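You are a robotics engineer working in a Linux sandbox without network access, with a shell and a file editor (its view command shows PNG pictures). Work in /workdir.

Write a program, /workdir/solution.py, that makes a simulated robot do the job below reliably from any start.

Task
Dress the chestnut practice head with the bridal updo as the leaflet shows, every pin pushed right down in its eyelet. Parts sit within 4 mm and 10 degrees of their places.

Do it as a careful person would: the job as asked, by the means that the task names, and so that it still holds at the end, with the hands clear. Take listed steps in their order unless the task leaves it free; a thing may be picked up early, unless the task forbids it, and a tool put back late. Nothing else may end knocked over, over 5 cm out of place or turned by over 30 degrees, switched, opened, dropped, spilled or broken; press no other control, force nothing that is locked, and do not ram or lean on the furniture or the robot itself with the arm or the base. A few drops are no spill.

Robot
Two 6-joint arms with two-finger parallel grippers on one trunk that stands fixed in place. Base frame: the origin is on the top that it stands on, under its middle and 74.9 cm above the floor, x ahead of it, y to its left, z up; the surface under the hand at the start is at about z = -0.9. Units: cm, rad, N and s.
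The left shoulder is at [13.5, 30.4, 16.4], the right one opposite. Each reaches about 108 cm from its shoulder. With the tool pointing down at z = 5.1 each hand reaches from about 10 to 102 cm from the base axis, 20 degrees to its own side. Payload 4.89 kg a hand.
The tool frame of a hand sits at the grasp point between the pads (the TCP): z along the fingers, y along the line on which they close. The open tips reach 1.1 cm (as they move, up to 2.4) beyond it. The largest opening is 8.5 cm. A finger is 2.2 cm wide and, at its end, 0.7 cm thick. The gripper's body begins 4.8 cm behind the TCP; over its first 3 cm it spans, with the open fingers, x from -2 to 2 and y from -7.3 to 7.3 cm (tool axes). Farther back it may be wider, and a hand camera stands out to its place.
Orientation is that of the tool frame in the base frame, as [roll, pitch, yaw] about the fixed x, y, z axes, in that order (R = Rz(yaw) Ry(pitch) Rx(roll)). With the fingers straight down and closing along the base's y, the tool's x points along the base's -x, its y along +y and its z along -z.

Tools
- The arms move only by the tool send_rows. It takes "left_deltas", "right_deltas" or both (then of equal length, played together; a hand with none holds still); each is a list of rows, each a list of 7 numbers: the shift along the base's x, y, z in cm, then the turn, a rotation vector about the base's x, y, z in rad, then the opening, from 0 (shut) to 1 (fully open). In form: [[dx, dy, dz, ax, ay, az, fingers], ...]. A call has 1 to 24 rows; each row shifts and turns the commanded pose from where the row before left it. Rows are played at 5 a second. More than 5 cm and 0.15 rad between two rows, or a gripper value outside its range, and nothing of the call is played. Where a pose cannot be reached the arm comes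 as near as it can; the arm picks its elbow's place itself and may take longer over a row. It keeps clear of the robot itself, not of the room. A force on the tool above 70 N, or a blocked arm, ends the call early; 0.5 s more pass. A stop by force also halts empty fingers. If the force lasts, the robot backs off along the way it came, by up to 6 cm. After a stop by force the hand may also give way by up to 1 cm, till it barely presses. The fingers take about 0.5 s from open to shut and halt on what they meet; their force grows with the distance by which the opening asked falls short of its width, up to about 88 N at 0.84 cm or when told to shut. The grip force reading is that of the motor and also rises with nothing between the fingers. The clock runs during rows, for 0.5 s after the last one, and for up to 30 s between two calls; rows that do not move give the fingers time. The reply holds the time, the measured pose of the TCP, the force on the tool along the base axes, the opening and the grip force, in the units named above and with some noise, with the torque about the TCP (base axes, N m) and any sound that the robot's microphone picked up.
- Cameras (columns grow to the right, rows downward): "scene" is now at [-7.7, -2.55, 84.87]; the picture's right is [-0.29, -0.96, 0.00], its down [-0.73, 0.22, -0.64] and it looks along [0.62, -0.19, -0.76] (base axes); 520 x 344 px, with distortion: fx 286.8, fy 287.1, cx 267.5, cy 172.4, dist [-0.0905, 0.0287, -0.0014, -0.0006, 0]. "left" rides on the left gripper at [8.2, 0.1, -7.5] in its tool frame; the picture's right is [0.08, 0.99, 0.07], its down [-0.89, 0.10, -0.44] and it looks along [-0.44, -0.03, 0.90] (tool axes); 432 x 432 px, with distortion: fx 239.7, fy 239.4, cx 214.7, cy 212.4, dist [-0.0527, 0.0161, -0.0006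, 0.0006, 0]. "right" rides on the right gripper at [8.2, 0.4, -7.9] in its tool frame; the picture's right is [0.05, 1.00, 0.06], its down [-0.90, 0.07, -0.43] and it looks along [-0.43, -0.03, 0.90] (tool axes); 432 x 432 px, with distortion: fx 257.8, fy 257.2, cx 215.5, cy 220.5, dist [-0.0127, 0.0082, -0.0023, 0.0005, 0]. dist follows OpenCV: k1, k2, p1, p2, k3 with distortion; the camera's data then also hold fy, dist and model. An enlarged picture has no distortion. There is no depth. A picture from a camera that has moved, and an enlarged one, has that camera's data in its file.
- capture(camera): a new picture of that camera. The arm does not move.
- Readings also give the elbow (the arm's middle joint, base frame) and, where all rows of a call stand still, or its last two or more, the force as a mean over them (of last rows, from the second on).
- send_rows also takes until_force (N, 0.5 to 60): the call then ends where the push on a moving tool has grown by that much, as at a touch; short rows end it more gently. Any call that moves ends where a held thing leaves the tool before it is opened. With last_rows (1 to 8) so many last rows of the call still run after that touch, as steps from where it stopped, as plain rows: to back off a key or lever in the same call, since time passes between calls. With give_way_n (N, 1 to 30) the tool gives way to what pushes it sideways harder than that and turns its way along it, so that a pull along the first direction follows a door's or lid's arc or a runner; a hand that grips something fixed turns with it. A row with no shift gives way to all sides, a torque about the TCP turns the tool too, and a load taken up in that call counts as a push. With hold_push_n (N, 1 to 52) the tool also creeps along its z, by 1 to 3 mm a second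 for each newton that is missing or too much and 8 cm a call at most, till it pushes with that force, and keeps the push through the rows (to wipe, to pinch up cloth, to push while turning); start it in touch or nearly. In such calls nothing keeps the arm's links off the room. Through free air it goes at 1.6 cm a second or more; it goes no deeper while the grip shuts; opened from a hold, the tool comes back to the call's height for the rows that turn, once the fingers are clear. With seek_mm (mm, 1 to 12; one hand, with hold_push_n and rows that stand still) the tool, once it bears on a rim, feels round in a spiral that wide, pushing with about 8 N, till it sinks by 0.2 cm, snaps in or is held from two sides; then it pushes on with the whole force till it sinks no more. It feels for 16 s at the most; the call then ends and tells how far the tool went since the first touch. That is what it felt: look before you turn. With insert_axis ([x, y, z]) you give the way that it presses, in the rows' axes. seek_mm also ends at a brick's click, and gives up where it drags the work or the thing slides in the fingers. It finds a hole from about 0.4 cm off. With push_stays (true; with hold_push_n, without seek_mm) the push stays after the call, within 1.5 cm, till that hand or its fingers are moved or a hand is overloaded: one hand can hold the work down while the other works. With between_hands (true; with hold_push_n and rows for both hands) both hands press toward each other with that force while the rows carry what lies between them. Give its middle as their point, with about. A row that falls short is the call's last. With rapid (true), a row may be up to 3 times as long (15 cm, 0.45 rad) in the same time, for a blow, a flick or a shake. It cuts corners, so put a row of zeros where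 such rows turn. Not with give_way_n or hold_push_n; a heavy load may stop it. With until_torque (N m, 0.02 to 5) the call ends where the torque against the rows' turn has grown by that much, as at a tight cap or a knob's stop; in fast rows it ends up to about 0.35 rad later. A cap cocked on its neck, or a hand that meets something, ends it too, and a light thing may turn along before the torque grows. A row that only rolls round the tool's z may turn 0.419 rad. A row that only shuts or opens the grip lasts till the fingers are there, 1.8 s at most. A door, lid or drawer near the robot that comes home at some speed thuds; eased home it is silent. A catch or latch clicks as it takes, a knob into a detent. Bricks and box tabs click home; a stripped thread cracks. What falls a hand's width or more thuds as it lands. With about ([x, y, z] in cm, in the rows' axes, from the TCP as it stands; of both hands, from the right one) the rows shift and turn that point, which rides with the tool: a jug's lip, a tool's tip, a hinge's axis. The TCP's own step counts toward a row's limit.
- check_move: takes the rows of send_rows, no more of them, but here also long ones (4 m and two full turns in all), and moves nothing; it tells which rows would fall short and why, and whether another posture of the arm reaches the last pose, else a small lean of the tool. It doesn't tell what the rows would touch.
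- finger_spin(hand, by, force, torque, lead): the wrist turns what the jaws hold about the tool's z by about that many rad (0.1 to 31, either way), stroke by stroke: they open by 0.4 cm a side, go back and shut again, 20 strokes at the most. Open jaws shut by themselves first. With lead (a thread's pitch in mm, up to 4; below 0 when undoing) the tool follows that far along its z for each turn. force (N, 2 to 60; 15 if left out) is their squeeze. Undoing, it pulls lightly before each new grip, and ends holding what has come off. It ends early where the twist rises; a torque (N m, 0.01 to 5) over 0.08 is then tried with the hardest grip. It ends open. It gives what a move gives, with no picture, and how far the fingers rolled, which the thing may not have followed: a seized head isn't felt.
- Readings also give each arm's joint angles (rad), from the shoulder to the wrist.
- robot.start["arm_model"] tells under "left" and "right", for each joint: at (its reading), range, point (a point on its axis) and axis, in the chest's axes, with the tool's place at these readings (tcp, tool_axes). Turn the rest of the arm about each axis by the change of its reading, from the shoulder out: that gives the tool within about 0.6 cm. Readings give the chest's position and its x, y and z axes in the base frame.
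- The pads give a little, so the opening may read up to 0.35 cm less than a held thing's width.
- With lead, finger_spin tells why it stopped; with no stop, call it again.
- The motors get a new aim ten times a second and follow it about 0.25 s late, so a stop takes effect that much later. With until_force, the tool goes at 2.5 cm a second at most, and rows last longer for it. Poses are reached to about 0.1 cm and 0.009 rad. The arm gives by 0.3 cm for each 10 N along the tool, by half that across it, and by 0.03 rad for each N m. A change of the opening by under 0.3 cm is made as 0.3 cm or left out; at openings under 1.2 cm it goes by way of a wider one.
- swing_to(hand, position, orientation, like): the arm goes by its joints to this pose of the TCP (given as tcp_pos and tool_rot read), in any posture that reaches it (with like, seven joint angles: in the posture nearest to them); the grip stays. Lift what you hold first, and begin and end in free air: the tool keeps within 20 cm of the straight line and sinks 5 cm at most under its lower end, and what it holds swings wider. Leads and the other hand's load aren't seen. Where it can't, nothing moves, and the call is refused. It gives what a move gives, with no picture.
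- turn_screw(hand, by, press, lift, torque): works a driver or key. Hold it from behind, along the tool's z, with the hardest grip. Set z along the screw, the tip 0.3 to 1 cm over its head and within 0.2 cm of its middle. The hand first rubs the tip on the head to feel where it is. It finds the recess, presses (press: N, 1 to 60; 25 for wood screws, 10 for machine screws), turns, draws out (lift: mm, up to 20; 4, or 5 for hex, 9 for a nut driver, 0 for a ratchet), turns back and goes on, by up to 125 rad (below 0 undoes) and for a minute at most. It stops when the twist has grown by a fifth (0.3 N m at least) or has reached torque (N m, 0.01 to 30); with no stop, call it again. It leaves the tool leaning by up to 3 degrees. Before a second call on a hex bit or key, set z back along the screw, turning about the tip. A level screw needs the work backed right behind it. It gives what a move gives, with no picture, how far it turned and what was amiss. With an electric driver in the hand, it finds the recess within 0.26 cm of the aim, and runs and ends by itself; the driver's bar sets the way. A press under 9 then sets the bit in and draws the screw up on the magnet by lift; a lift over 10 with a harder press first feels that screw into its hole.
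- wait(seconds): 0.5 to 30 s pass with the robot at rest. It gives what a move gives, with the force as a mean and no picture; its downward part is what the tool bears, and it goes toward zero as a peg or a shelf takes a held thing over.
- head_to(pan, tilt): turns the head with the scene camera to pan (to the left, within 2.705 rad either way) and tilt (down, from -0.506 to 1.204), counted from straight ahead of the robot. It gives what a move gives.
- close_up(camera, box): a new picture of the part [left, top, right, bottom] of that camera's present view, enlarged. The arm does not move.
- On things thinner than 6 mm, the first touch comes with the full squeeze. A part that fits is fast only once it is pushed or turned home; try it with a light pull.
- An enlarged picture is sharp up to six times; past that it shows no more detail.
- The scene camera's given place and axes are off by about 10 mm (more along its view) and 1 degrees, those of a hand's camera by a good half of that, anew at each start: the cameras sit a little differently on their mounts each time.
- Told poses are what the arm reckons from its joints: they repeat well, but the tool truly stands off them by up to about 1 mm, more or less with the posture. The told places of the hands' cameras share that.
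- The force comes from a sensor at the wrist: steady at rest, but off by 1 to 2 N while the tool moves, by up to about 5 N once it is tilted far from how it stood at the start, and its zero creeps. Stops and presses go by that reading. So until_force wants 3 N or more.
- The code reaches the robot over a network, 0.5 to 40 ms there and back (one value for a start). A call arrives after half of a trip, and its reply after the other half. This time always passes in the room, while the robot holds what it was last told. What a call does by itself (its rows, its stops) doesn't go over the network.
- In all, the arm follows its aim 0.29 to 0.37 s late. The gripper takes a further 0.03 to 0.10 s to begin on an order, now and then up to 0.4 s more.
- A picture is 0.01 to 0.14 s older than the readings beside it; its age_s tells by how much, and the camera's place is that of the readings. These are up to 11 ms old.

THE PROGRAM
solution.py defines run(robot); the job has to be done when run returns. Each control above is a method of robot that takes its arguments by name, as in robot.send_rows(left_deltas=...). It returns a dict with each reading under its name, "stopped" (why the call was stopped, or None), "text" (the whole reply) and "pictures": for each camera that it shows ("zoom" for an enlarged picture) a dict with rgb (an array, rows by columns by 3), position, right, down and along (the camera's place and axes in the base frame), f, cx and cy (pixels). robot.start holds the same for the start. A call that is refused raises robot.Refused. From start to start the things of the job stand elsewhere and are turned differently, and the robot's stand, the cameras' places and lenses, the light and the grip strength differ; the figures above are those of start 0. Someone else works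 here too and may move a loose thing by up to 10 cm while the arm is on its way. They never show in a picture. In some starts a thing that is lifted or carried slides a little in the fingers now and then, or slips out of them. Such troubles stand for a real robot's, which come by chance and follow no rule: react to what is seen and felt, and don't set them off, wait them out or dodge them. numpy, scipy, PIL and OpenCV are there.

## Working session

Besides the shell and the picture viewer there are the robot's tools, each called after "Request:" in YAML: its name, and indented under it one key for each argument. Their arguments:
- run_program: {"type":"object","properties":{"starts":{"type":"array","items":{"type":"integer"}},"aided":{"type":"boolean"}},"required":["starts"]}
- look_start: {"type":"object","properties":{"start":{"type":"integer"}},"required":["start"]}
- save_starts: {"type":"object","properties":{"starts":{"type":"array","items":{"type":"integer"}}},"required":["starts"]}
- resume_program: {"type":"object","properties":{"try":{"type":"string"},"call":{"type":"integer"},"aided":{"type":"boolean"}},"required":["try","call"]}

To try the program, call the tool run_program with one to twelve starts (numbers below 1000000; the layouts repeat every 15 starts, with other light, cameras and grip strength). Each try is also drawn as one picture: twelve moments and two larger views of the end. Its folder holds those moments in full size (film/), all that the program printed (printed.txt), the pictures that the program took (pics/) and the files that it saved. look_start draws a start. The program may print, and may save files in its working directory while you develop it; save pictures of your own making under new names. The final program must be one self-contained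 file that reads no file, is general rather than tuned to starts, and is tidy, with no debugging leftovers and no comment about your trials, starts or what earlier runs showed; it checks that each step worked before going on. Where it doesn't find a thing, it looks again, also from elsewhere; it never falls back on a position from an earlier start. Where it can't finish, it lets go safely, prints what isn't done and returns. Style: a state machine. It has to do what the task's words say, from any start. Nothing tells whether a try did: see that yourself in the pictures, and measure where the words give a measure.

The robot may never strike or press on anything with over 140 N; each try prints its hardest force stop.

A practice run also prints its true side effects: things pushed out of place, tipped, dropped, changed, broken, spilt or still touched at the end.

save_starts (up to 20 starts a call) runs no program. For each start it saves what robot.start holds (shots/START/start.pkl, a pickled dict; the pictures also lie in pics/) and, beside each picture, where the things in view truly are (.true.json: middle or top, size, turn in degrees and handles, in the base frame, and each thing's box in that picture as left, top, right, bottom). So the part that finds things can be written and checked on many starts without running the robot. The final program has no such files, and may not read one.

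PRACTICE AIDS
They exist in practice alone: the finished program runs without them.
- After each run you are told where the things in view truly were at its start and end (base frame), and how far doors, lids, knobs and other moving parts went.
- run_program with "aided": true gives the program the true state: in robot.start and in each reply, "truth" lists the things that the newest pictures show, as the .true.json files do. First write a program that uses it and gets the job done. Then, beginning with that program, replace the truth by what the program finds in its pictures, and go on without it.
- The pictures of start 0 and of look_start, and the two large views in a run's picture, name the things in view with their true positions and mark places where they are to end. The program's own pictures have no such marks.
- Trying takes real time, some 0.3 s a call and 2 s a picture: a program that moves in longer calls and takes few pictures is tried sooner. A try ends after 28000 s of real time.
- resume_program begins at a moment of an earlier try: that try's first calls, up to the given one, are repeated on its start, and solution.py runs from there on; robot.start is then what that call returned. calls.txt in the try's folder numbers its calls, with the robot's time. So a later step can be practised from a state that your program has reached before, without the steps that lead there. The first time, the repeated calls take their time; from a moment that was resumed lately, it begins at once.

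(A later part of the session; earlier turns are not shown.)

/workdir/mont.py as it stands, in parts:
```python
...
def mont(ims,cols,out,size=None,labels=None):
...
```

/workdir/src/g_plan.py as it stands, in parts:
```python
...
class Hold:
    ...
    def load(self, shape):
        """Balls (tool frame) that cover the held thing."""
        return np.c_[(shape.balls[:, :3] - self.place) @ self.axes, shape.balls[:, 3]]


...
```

View /workdir/runs/049_start155/film.png

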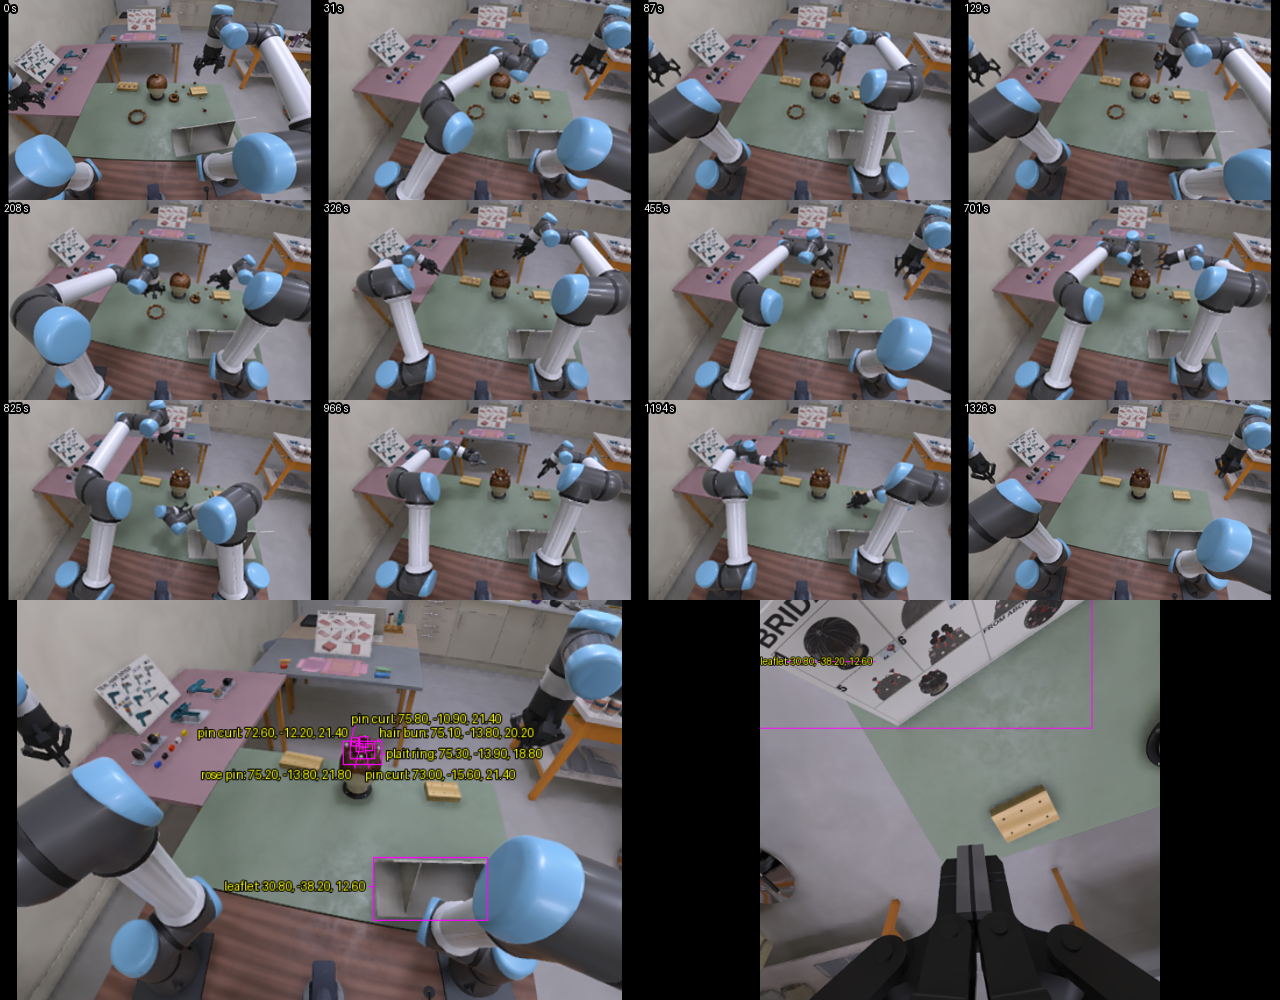

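```bash
cd /workdir && cat mont.py | head -30; ls runs/049_start155/; ls runs/049_start155/pics/*.png | tail -16; cat runs/049_start155/printed.txt | head -40
```

```text
import sys,cv2,numpy as np
def mont(ims,cols,out,size=None,labels=None):
    ims=[cv2.resize(i,size,interpolation=cv2.INTER_AREA if size[0]<i.shape[1] else cv2.INTER_CUBIC) if size else i.copy() for i in ims]
    H=max(i.shape[0] for i in ims);W=max(i.shape[1] for i in ims)
    rows=(len(ims)+cols-1)//cols
    M=np.zeros((H*rows,W*cols,3),np.uint8)
    for k,i in enumerate(ims):
        if i.ndim==2: i=cv2.cvtColor(i,cv2.COLOR_GRAY2BGR)
        if labels: cv2.putText(i,str(labels[k]),(3,13),0,0.45,(0,255,255),1)
        M[k//cols*H:k//cols*H+i.shape[0],k%cols*W:k%cols*W+i.shape[1]]=i
    cv2.imwrite(out,M)
if __name__=='__main__':
    out=sys.argv[1];cols=int(sys.argv[2]);sz=int(sys.argv[3]);fs=sys.argv[4:]
    mont([cv2.imread(f) for f in fs],cols,out,(sz,sz) if sz else None,[f.split('/')[-1][:-4] for f in fs])
calls.txt
film
film.png
pics
printed.txt
solution.py
runs/049_start155/pics/781_zoom.png
runs/049_start155/pics/784_zoom.png
runs/049_start155/pics/788_zoom.png
runs/049_start155/pics/799_zoom.png
runs/049_start155/pics/802_zoom.png
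runs/049_start155/pics/805_zoom.png
runs/049_start155/pics/819_zoom.png
runs/049_start155/pics/822_zoom.png
runs/049_start155/pics/826_zoom.png
runs/049_start155/pics/837_zoom.png
runs/049_start155/pics/840_zoom.png
runs/049_start155/pics/843_zoom.png
runs/049_start155/pics/848_zoom.png
runs/049_start155/pics/851_zoom.png
runs/049_start155/pics/854_zoom.png
runs/049_start155/pics/857_zoom.png
```

```bash
cd /workdir && python mont.py tmp/a.png 4 320 runs/049_start155/pics/{826,837,840,843,848,851,854,857}_zoom.png; tail -30 runs/049_start155/calls.txt | cut -c1-150; ls runs/049_start155/film
```

```text
785 1273.6 s close_up
786 1275.8 s send_rows
787 1278.5 s send_rows
788 1280.0 s send_rows
789 1281.0 s send_rows
790 1281.0 s close_up
791 1282.5 s send_rows
792 1283.6 s send_rows
793 1283.6 s close_up
794 1288.0 s send_rows
795 1289.0 s send_rows
796 1289.0 s close_up
797 1292.4 s send_rows
798 1293.5 s send_rows
799 1293.5 s close_up
800 1295.0 s send_rows
801 1296.1 s send_rows
802 1296.9 s send_rows
803 1299.6 s send_rows
804 1300.7 s send_rows
805 1301.7 s send_rows
806 1303.6 s send_rows
807 1304.8 s send_rows
808 1310.2 s send_rows
809 1312.1 s send_rows
810 1315.4 s send_rows
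811 1319.2 s send_rows
812 1321.1 s send_rows
813 1324.5 s send_rows
814 1325.8 s send_rows
00_0s.png
01_31s.png
02_87s.png
03_129s.png
04_208s.png
05_326s.png
06_455s.png
07_701s.png
08_825s.png
09_966s.png
10_1194s.png
11_1326s.png
```

View /workdir/tmp/a.png

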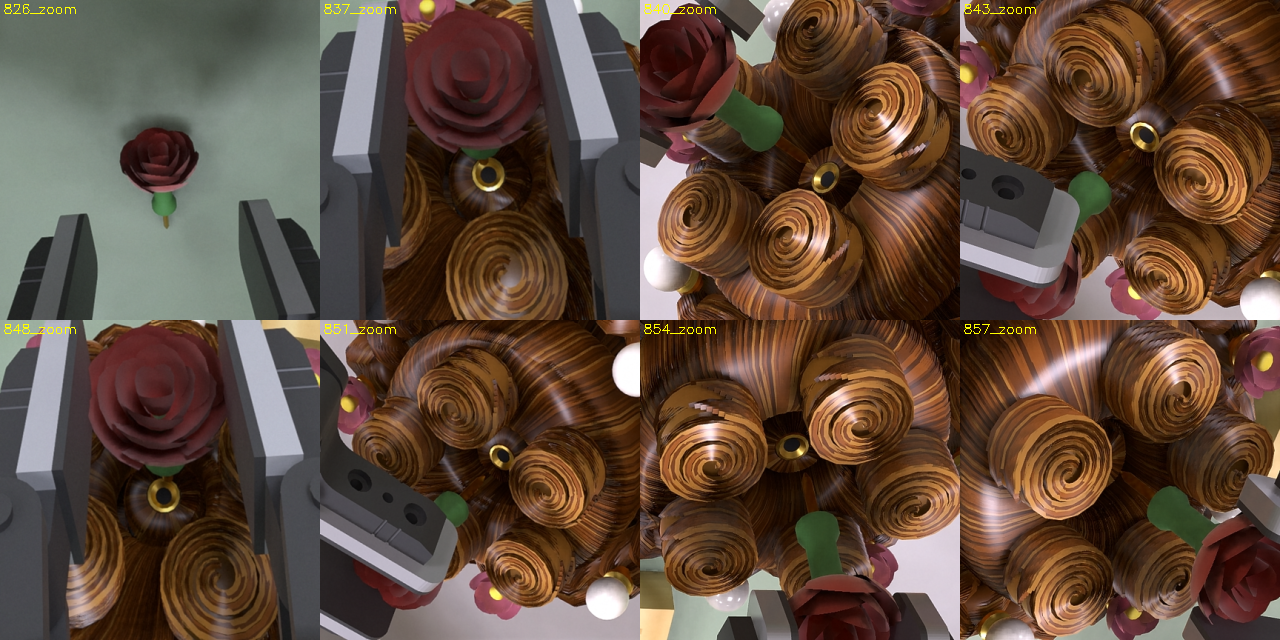

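```bash
cd /workdir && cat runs/049_start155/pics/857_zoom.json; echo; cat > ringchk.py <<'E'
import sys,glob,json,cv2,numpy as np
from mont import mont
run=sys.argv[1]; c=np.array([float(v) for v in sys.argv[2:5]]); 
fs=sorted(glob.glob(f'runs/{run}/pics/*_zoom.json'),key=lambda f:int(f.split('/')[-1].split('_')[0]))[::-1]
# top-down remaps at the height of the ring pins' heads
ims=[];lab=[]
g=np.linspace(-9,9,300)
X,Y=np.meshgrid(-g,-g,indexing='ij')
P=np.stack([c[0]+X,c[1]+Y,np.full_like(X,c[2])],-1)
for f in fs:
    j=json.load(open(f)); im=cv2.imread(f[:-4]+'png')
    d=P-np.array(j['position'])
    z=d@np.array(j['along']); u=j['cx']+j['f']*(d@np.array(j['right']))/z; v=j['cy']+j['f']*(d@np.array(j['down']))/z
    ok=(u>0)&(u<im.shape[1])&(v>0)&(v<im.shape[0])&(z>0)
    band=(np.hypot(X,Y)>5)&(np.hypot(X,Y)<7)
    if ok[band].mean()>0.25:
        ims.append(cv2.remap(im,u.astype('f4'),v.astype('f4'),cv2.INTER_AREA));lab.append(f.split('/')[-1][:-5])
    if len(ims)==int(sys.argv[5]): break
mont(ims,4,'tmp/a.png',None,lab)
E
python ringchk.py 049_start155 75.3 -13.9 20.7 16
```

```text
{"position": [81.54, 2.42, 39.94], "right": [0.3043, -0.7692, 0.5619], "down": [-0.8452, 0.0539, 0.5316], "along": [-0.4392, -0.6368, -0.6337], "f": 1254.5, "cx": 216.8, "cy": 461.7, "age_s": 0.043}
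```

View /workdir/tmp/a.png

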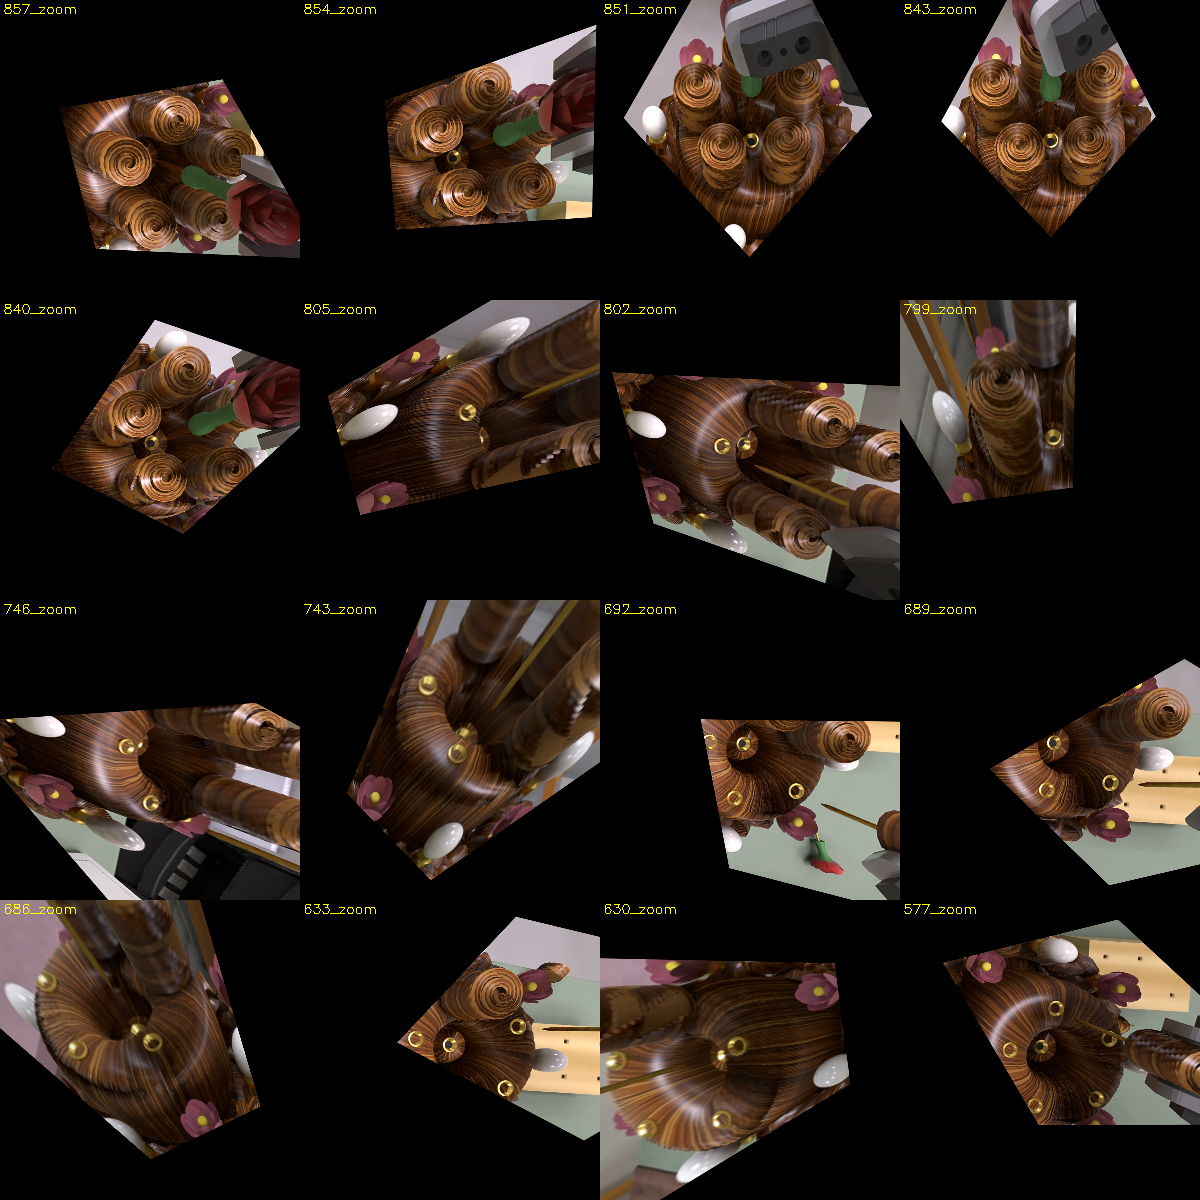

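```bash
cd /workdir; df -h /workdir | tail -1
```

```text
/dev/vda        252G  9.9G   72G  13% /
```

Request:
run_program:
  starts: [79,194,67,68,69,71,72,76]

```text
start 79: the program ran to its end; ended at 1378 s after 837 calls; force stops 0; side effects: none; picture: runs/050_start79/film.png
truly, at the start (base frame, cm): hair bun middle [73.4, -16.9, 1.3], turned 151.0 degrees; plait ring middle [58.7, 24.8, 0.7], turned 122.0 degrees; pin curl middle [91.1, 3.9, 1.8], turned 125.0 degrees; pin curl middle [96.1, 1.0, 1.8], turned -74.0 degrees; pin curl middle [85.0, -0.1, 1.8], turned -160.0 degrees; pin curl middle [79.6, -29.9, 1.8], turned -44.0 degrees; pin curl middle [91.3, -4.2, 1.8], turned -152.0 degrees; pearl pin middle [86.6, 42.6, 2.9], turned 119.0 degrees; blossom pin middle [82.4, 40.2, 2.7], turned 64.0 degrees; pearl pin middle [84.3, 46.7, 2.9], turned -179.0 degrees; blossom pin middle [78.5, 42.3, 2.7], turned -174.0 degrees; blossom pin middle [77.8, 48.5, 2.7], turned 158.0 degrees; blossom pin middle [72.9, 52.5, 2.7], turned 134.0 degrees; rose pin middle [83.3, -20.7, 0.5], turned 180.0 degrees; leaflet middle [53.6, -23.4, 12.8], turned 92.0 degrees
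truly, at the end (base frame, cm): hair bun middle [82.2, 12.7, 22.0], turned 23.0 degrees; plait ring middle [82.2, 12.8, 20.5], turned -174.0 degrees; pin curl middle [81.9, 15.7, 23.2], turned 0.0 degrees; pin curl middle [85.0, 13.9, 23.2], turned -65.0 degrees; pin curl middle [79.2, 13.4, 23.2], turned -34.0 degrees; pin curl middle [80.6, 10.2, 23.2], turned -138.0 degrees; pin curl middle [84.2, 10.5, 23.2], turned -133.0 degrees; pearl pin middle [82.9, 6.8, 21.5], turned 166.0 degrees; blossom pin middle [87.0, 9.0, 21.3], turned 119.0 degrees; pearl pin middle [76.3, 12.1, 21.5], turned 77.0 degrees; blossom pin middle [86.1, 17.5, 21.3], turned -137.0 degrees; blossom pin middle [78.5, 8.1, 21.3], turned 100.0 degrees; blossom pin middle [77.5, 16.6, 21.3], turned 119.0 degrees; rose pin middle [82.3, 12.7, 23.6], turned -7.0 degrees

start 194: the simulator could not run this start; take another

start 67: the program ran to its end; ended at 1585 s after 963 calls; force stops 0; side effects: none; picture: runs/050_start67/film.png
truly, at the start (base frame, cm): hair bun middle [66.2, -14.4, 1.4], turned 7.0 degrees; plait ring middle [62.1, 30.3, 0.9], turned 97.0 degrees; pin curl middle [84.1, -5.1, 1.8], turned 7.0 degrees; pin curl middle [84.6, 1.5, 1.8], turned 46.0 degrees; pin curl middle [80.1, -25.4, 1.8], turned -146.0 degrees; pin curl middle [87.1, -40.7, 1.8], turned 147.0 degrees; pin curl middle [67.0, 1.0, 1.8], turned -5.0 degrees; pearl pin middle [85.1, 36.1, 2.9], turned -55.0 degrees; blossom pin middle [81.9, 33.0, 2.7], turned 21.0 degrees; pearl pin middle [82.0, 39.3, 2.9], turned -7.0 degrees; blossom pin middle [78.8, 36.2, 2.7], turned 70.0 degrees; pearl pin middle [78.8, 42.5, 2.9], turned 137.0 degrees; blossom pin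 middle [75.7, 39.3, 2.7], turned 148.0 degrees; pearl pin middle [75.7, 45.6, 2.9], turned -46.0 degrees; blossom pin middle [68.8, 49.3, 0.7], turned -107.0 degrees; rose pin middle [83.7, -3.3, 0.6], turned -75.0 degrees
truly, at the end (base frame, cm): hair bun middle [76.7, 13.2, 20.8], turned -45.0 degrees; plait ring middle [76.7, 13.2, 19.4], turned -37.0 degrees; pin curl middle [78.7, 11.1, 22.0], turned 129.0 degrees; pin curl middle [76.2, 16.0, 22.0], turned 74.0 degrees; pin curl middle [79.2, 14.5, 22.0], turned -124.0 degrees; pin curl middle [73.9, 13.6, 22.0], turned -84.0 degrees; pin curl middle [75.5, 10.6, 22.0], turned -110.0 degrees; pearl pin middle [82.4, 13.9, 20.3], turned 45.0 degrees; blossom pin middle [72.2, 16.6, 20.1], turned 98.0 degrees; pearl pin middle [77.5, 7.6, 20.3], turned -109.0 degrees; blossom pin middle [81.2, 9.8, 20.1], turned 144.0 degrees; pearl pin middle [76.0, 18.7, 20.3], turned 129.0 degrees; blossom pin middle [80.2, 17.6, 20.1], turned 93.0 degrees; pearl pin middle [71.2, 12.4, 20.3], turned -117.0 degrees; blossom pin middle [73.3, 8.6, 20.1], turned 129.0 degrees; rose pin middle [76.7, 13.2, 22.3], turned -18.0 degrees
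Setback in carry: the right arm was stopped: stopped in row 6 (right hand): the held thing left the tool; the commanded pose is now the measured one.

start 68: the program ran to its end; ended at 1470 s after 872 calls; force stops 0; side effects: none; picture: runs/050_start68/film.png
truly, at the start (base frame, cm): hair bun middle [75.2, -1.9, 0.9], turned -103.0 degrees; plait ring middle [53.8, 34.1, 0.3], turned 107.0 degrees; pin curl middle [63.8, -15.9, 1.4], turned 133.0 degrees; pin curl middle [81.5, -35.2, 1.4], turned 70.0 degrees; pin curl middle [66.5, -21.6, 1.4], turned -16.0 degrees; pin curl middle [91.3, -5.7, 1.4], turned 26.0 degrees; pin curl middle [88.7, -4.8, 0.5], turned 143.0 degrees; pearl pin middle [80.8, 37.5, 2.6], turned 136.0 degrees; blossom pin middle [71.6, 32.7, 0.8], turned 81.0 degrees; pearl pin middle [80.6, 42.5, 2.6], turned 23.0 degrees; blossom pin middle [75.6, 42.3, 2.4], turned 62.0 degrees; pearl pin middle [80.5, 47.5, 2.6], turned -58.0 degrees; blossom pin middle [75.4, 47.3, 2.4], turned -82.0 degrees; pearl pin middle [80.3, 52.5, 2.6], turned -56.0 degrees; blossom pin middle [75.1, 58.4, 0.8], turned 160.0 degrees; rose pin middle [65.1, 5.2, 0.1], turned 123.0 degrees
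truly, at the end (base frame, cm): hair bun middle [77.9, 16.6, 22.9], turned -114.0 degrees; plait ring middle [77.9, 16.9, 21.2], turned 13.0 degrees; pin curl middle [74.7, 17.1, 24.2], turned -148.0 degrees; pin curl middle [80.3, 14.5, 24.2], turned 68.0 degrees; pin curl middle [80.7, 18.3, 24.2], turned -11.0 degrees; pin curl middle [77.2, 19.8, 24.2], turned 2.0 degrees; pin curl middle [76.6, 13.8, 24.2], turned 16.0 degrees; pearl pin middle [79.3, 10.5, 22.3], turned 117.0 degrees; blossom pin middle [72.4, 20.3, 22.1], turned -81.0 degrees; pearl pin middle [71.7, 15.5, 22.3], turned 121.0 degrees; blossom pin middle [83.4, 13.4, 22.1], turned -124.0 degrees; pearl pin middle [84.1, 18.2, 22.3], turned -22.0 degrees; blossom pin middle [81.3, 22.3, 22.1], turned -158.0 degrees; pearl pin middle [76.5, 23.2, 22.3], turned -39.0 degrees; blossom pin middle [74.5, 11.4, 22.1], turned -141.0 degrees; rose pin middle [77.8, 16.8, 24.6], turned -110.0 degrees
Setback in pick: the curl seems to have moved.

start 69: the program ran to its end; ended at 1511 s after 952 calls; force stops 0; side effects: none; picture: runs/050_start69/film.png
truly, at the start (base frame, cm): hair bun middle [59.9, 15.3, 1.2], turned 114.0 degrees; plait ring middle [52.9, 37.2, 0.6], turned 130.0 degrees; pin curl middle [64.9, 11.5, 1.7], turned -2.0 degrees; pin curl middle [88.1, -27.5, 1.7], turned 65.0 degrees; pin curl middle [79.5, 0.2, 1.7], turned 107.0 degrees; pin curl middle [92.3, -9.0, 1.7], turned -12.0 degrees; pin curl middle [80.3, -33.7, 1.7], turned 122.0 degrees; pearl pin middle [79.5, 46.0, 2.9], turned 128.0 degrees; blossom pin middle [74.9, 44.3, 2.7], turned -37.0 degrees; pearl pin middle [77.8, 50.6, 2.9], turned 119.0 degrees; blossom pin middle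 [73.1, 48.9, 2.7], turned 110.0 degrees; pearl pin middle [76.0, 55.3, 2.9], turned 45.0 degrees; blossom pin middle [71.4, 53.5, 2.7], turned -108.0 degrees; pearl pin middle [66.7, 68.3, 0.2], turned 51.0 degrees; blossom pin middle [69.7, 58.2, 2.7], turned 47.0 degrees; rose pin middle [72.7, -6.6, 0.4], turned -76.0 degrees
truly, at the end (base frame, cm): hair bun middle [75.6, 18.2, 22.9], turned 101.0 degrees; plait ring middle [75.7, 17.9, 21.3], turned 12.0 degrees; pin curl middle [78.0, 15.9, 24.2], turned -97.0 degrees; pin curl middle [72.5, 18.6, 24.2], turned 78.0 degrees; pin curl middle [74.2, 15.2, 24.2], turned 38.0 degrees; pin curl middle [75.1, 21.3, 24.2], turned -43.0 degrees; pin curl middle [78.4, 19.7, 24.2], turned 57.0 degrees; pearl pin middle [69.6, 16.6, 22.3], turned -15.0 degrees; blossom pin middle [79.2, 23.2, 22.1], turned -122.0 degrees; pearl pin middle [77.0, 11.6, 22.3], turned 64.0 degrees; blossom pin middle [81.0, 14.4, 22.1], turned 162.0 degrees; pearl pin middle [81.8, 19.1, 22.3], turned 105.0 degrees; blossom pin middle [72.3, 12.6, 22.1], turned -111.0 degrees; pearl pin middle [74.5, 24.2, 22.3], turned 57.0 degrees; blossom pin middle [70.5, 21.4, 22.1], turned 79.0 degrees; rose pin middle [75.6, 18.2, 24.6], turned -59.0 degrees
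Setback in pick: the curl seems to have moved.
Setback in pick: the curl did not come along.

start 71: the program ran to its end; ended at 1443 s after 901 calls; force stops 0; side effects: none; picture: runs/050_start71/film.png
truly, at the start (base frame, cm): hair bun middle [69.2, -18.0, 1.6], turned -18.0 degrees; plait ring middle [63.4, 18.7, 1.0], turned 104.0 degrees; pin curl middle [65.7, -32.0, 1.2], turned 134.0 degrees; pin curl middle [80.6, -5.4, 1.2], turned -15.0 degrees; pin curl middle [92.0, -34.9, 1.2], turned 38.0 degrees; pin curl middle [90.8, -17.5, 1.2], turned 109.0 degrees; pin curl middle [71.9, -4.9, 1.2], turned 67.0 degrees; pearl pin middle [88.0, 35.2, 3.3], turned 24.0 degrees; blossom pin middle [82.9, 34.7, 3.1], turned 32.0 degrees; pearl pin middle [87.6, 40.3, 3.3], turned 160.0 degrees; blossom pin middle [82.5, 39.8, 3.1], turned -17.0 degrees; pearl pin middle [87.1, 45.3, 3.3], turned -81.0 degrees; blossom pin middle [82.0, 44.9, 3.1], turned 71.0 degrees; blossom pin middle [80.4, 55.5, 0.5], turned 163.0 degrees; rose pin middle [75.2, -37.9, 0.7], turned -141.0 degrees; leaflet middle [51.7, -33.2, 13.7], turned 96.0 degrees
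truly, at the end (base frame, cm): hair bun middle [79.6, 5.1, 24.0], turned -49.0 degrees; plait ring middle [79.6, 4.9, 22.3], turned -174.0 degrees; pin curl middle [79.2, 8.4, 25.3], turned -38.0 degrees; pin curl middle [81.7, 2.6, 25.3], turned -37.0 degrees; pin curl middle [76.3, 5.8, 25.3], turned 34.0 degrees; pin curl middle [77.8, 2.3, 25.3], turned -115.0 degrees; pin curl middle [82.6, 6.5, 25.3], turned -111.0 degrees; pearl pin middle [73.0, 4.2, 23.4], turned -105.0 degrees; blossom pin middle [75.4, -0.1, 23.2], turned -16.0 degrees; pearl pin middle [80.3, -1.6, 23.4], turned 109.0 degrees; blossom pin middle [83.7, 10.0, 23.2], turned -111.0 degrees; pearl pin middle [79.0, 11.5, 23.4], turned -121.0 degrees; blossom pin middle [84.6, 0.8, 23.2], turned 145.0 degrees; blossom pin middle [74.6, 9.0, 23.2], turned 123.0 degrees; rose pin middle [79.5, 5.0, 25.7], turned 16.0 degrees; leaflet middle [51.7, -33.2, 13.7], turned 96.0 degrees
Setback in pick: the pearl seems to have moved.
Setback in inspect: the pearl is not where it was.
Setback in align: the curl sits badly in the fingers.

start 72: the program ran to its end; ended at 1516 s after 915 calls; force stops 0; side effects: none; picture: runs/050_start72/film.png
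truly, at the start (base frame, cm): hair bun middle [67.7, -17.3, 1.6], turned 11.0 degrees; plait ring middle [60.7, 11.4, 1.0], turned 84.0 degrees; pin curl middle [81.4, -25.5, 2.1], turned 35.0 degrees; pin curl middle [77.9, -40.5, 2.1], turned -91.0 degrees; pin curl middle [67.6, -37.5, 2.1], turned 74.0 degrees; pin curl middle [88.6, -27.7, 2.1], turned 130.0 degrees; pin curl middle [87.1, -32.6, 2.1], turned -160.0 degrees; pearl pin middle [87.7, 13.8, 3.2], turned -114.0 degrees; blossom pin middle [82.8, 13.1, 3.0], turned -73.0 degrees; pearl pin middle [86.9, 18.7, 3.2], turned 33.0 degrees; blossom pin middle [82.1, 17.9, 3.0], turned 137.0 degrees; pearl pin middle [86.2, 23.5, 3.2], turned 47.0 degrees; blossom pin middle [81.4, 22.8, 3.0], turned 145.0 degrees; pearl pin middle [85.5, 28.3, 3.2], turned 46.0 degrees; blossom pin middle [87.5, 33.6, 0.5], turned -72.0 degrees; rose pin middle [64.3, -6.0, 0.8], turned 51.0 degrees
truly, at the end (base frame, cm): hair bun middle [80.2, -6.3, 23.0], turned 15.0 degrees; plait ring middle [80.2, -6.3, 21.4], turned -3.0 degrees; pin curl middle [78.2, -8.8, 24.3], turned -88.0 degrees; pin curl middle [80.3, -3.2, 24.3], turned 164.0 degrees; pin curl middle [83.2, -5.5, 24.3], turned -56.0 degrees; pin curl middle [81.9, -9.0, 24.3], turned 169.0 degrees; pin curl middle [77.2, -5.2, 24.3], turned 61.0 degrees; pearl pin middle [79.8, -12.5, 22.5], turned -87.0 degrees; blossom pin middle [75.6, -10.5, 22.3], turned 74.0 degrees; pearl pin middle [80.6, -0.1, 22.5], turned 3.0 degrees; blossom pin middle [84.9, -2.2, 22.3], turned 105.0 degrees; pearl pin middle [86.4, -6.6, 22.5], turned -3.0 degrees; blossom pin middle [84.4, -11.0, 22.3], turned -141.0 degrees; pearl pin middle [74.1, -6.0, 22.5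], turned -63.0 degrees; blossom pin middle [76.1, -1.6, 22.3], turned 152.0 degrees; rose pin middle [80.2, -6.3, 24.7], turned 34.0 degrees
Setback in pick: the curl seems to have moved.
Setback in inspect: the curl is not where it was.

start 76: the program ran to its end; ended at 1462 s after 881 calls; force stops 0; side effects: none; picture: runs/050_start76/film.png
truly, at the start (base frame, cm): hair bun middle [65.9, -17.7, 1.6], turned 49.0 degrees; plait ring middle [69.9, 15.0, 1.0], turned 133.0 degrees; pin curl middle [74.9, -32.0, 1.1], turned -118.0 degrees; pin curl middle [73.3, -28.3, 1.1], turned 158.0 degrees; pin curl middle [93.5, -8.6, 1.1], turned -97.0 degrees; pin curl middle [87.8, -17.3, 1.1], turned -49.0 degrees; pin curl middle [75.7, -38.7, 1.1], turned -178.0 degrees; pearl pin middle [89.4, 28.1, 3.2], turned 69.0 degrees; blossom pin middle [84.6, 27.4, 3.0], turned -77.0 degrees; pearl pin middle [88.7, 32.9, 3.2], turned 47.0 degrees; blossom pin middle [83.9, 32.2, 3.0], turned 32.0 degrees; rose pin middle [68.6, -34.7, 0.7], turned 82.0 degrees; leaflet middle [44.2, -32.6, 13.4], turned 100.0 degrees
truly, at the end (base frame, cm): hair bun middle [79.5, -1.6, 22.9], turned 20.0 degrees; plait ring middle [79.6, -1.6, 21.3], turned 137.0 degrees; pin curl middle [76.5, -0.8, 24.1], turned -76.0 degrees; pin curl middle [79.4, 1.5, 24.1], turned -88.0 degrees; pin curl middle [82.4, -0.6, 24.1], turned 12.0 degrees; pin curl middle [81.4, -4.0, 24.1], turned -57.0 degrees; pin curl middle [77.8, -4.2, 24.1], turned -10.0 degrees; pearl pin middle [73.3, -1.8, 22.3], turned -60.0 degrees; blossom pin middle [84.1, -5.8, 22.1], turned -1.0 degrees; pearl pin middle [85.8, -1.4, 22.3], turned -43.0 degrees; blossom pin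 middle [75.3, -6.0, 22.1], turned 55.0 degrees; pearl pin middle [79.4, 4.7, 22.3], turned 167.0 degrees; blossom pin middle [75.0, 2.7, 22.1], turned 68.0 degrees; blossom pin middle [83.8, 3.0, 22.1], turned -145.0 degrees; rose pin middle [79.5, -1.6, 24.5], turned -160.0 degrees; leaflet middle [44.2, -32.6, 13.4], turned 100.0 degrees
Setback in pick: the ring did not come along.
```

```bash
cd /workdir
cat > spotchk.py <<'E'
import sys,glob,json,cv2,numpy as np
from mont import mont
def spots(run,p,n=6):
    p=np.array(p); out=[]
    fs=sorted(glob.glob(f'runs/{run}/pics/*_zoom.json'),key=lambda f:int(f.split('/')[-1].split('_')[0]))[::-1]
    for f in fs:
        j=json.load(open(f)); d=p-np.array(j['position'])
        z=d@np.array(j['along'])
        if z<3: continue
        u=j['cx']+j['f']*(d@np.array(j['right']))/z; v=j['cy']+j['f']*(d@np.array(j['down']))/z
        im=cv2.imread(f[:-4]+'png'); r=j['f']*3/z
        if 0.3*r<u<im.shape[1]-0.3*r and 0.3*r<v<im.shape[0]-0.3*r:
            M=np.array([[100/r,0,100-u*100/r],[0,100/r,100-v*100/r]])
            out.append((cv2.warpAffine(im,M,(200,200)),run[9:]+':'+f.split('/')[-1][:-10]))
        if len(out)==n: break
    while len(out)<n: out.append((np.zeros((200,200,3),'u1'),''))
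    return out
rows=[]
for a in sys.argv[1:]:
    run,p=a.split(':'); rows+=spots(run,[float(v) for v in p.split(',')])
mont([r[0] for r in rows],6,'tmp/a.png',None,[r[1] for r in rows])
E
python spotchk.py 050_start79:88.1,13.5,22.3 050_start79:81.5,18.8,22.3 050_start71:86.2,5.6,24.3 050_start76:79.8,-7.9,23.2; cat runs/050_*/printed.txt
```

```text
Setback in carry: the right arm was stopped: stopped in row 6 (right hand): the held thing left the tool; the commanded pose is now the measured one.
Setback in pick: the curl seems to have moved.
Setback in pick: the curl seems to have moved.
Setback in pick: the curl did not come along.
Setback in pick: the pearl seems to have moved.
Setback in inspect: the pearl is not where it was.
Setback in align: the curl sits badly in the fingers.
Setback in pick: the curl seems to have moved.
Setback in inspect: the curl is not where it was.
Setback in pick: the ring did not come along.
```

View /workdir/tmp/a.png

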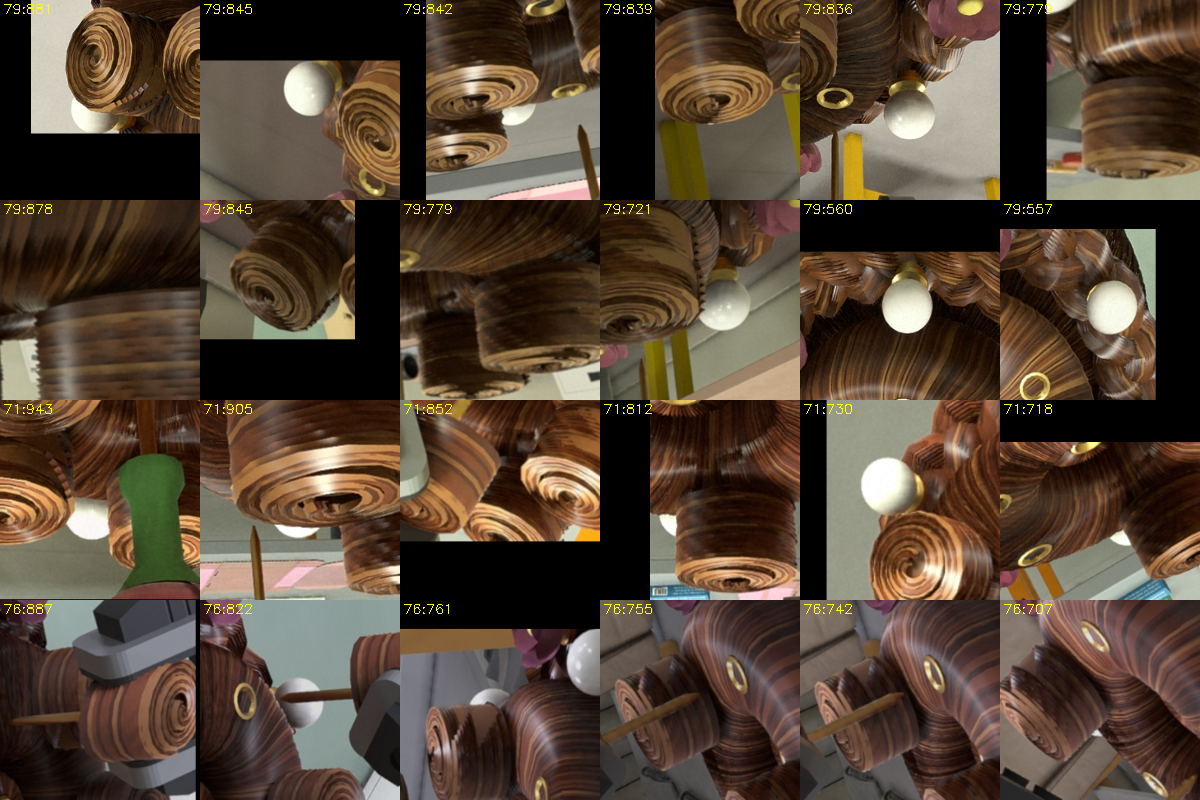

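```bash
cd /workdir; grep -n -i -E "open\(|pickle|truth|imwrite|debug|trial|start [0-9]|TODO|np\.save|np\.load|time\.sleep" solution.py; grep -n "^import\|^from" solution.py; grep -n "print(" solution.py; python -m pyflakes solution.py 2>&1 | head; sed -n 1,40p solution.py
```

```text
9:import itertools
11:import cv2
12:import numpy as np
13:from scipy import ndimage, optimize
14:from scipy.spatial.transform import Rotation
1898:            print("Not done:", ", ".join(self.bench.wanted()))
1905:            print(f"Setback in {state.__name__}: {trouble}.")
python3.13: No module named pyflakes
"""Dresses the practice head with the bridal updo.

The hand cameras are calibrated on the head's stub and survey the table. Each part, in the leaflet's order, is then
inspected, picked, measured in the fingers over its seat, lowered by feel and checked; a pin is pressed home as well.
A part that lies badly is first laid somewhere better. The state machine is the class Job, at the end of the file.

Units are cm, rad and N; all places are in the robot's base frame unless a name says otherwise.
"""
import itertools

import cv2
import numpy as np
from scipy import ndimage, optimize
from scipy.spatial.transform import Rotation

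HANDS = ("left", "right")
UP = np.array([0.0, 0.0, 1.0])
TOOL_DOWN = np.diag([-1.0, 1.0, -1.0])
MAX_OPENING = 8.5
FINGER_HALF_WIDTH = 1.1
FINGER_PROFILE = ((0, 0.7), (0.6, 1.1), (1.1, 1.35), (1.8, 1.35), (2.6, 1.35), (3.4, 1.35))
EYELET_RADIUS = 0.47


class Setback(Exception):
    """A step did not work out; the state machine decides how to go on."""


class Mislaid(Setback):
    """A thing is not where it was thought to be."""


# ---------------------------------------------------------------- small geometry

def unit(v):
    v = np.asarray(v, float)
    return v / np.maximum(norm(v), 1e-12)[..., None]


def norm(v):
```

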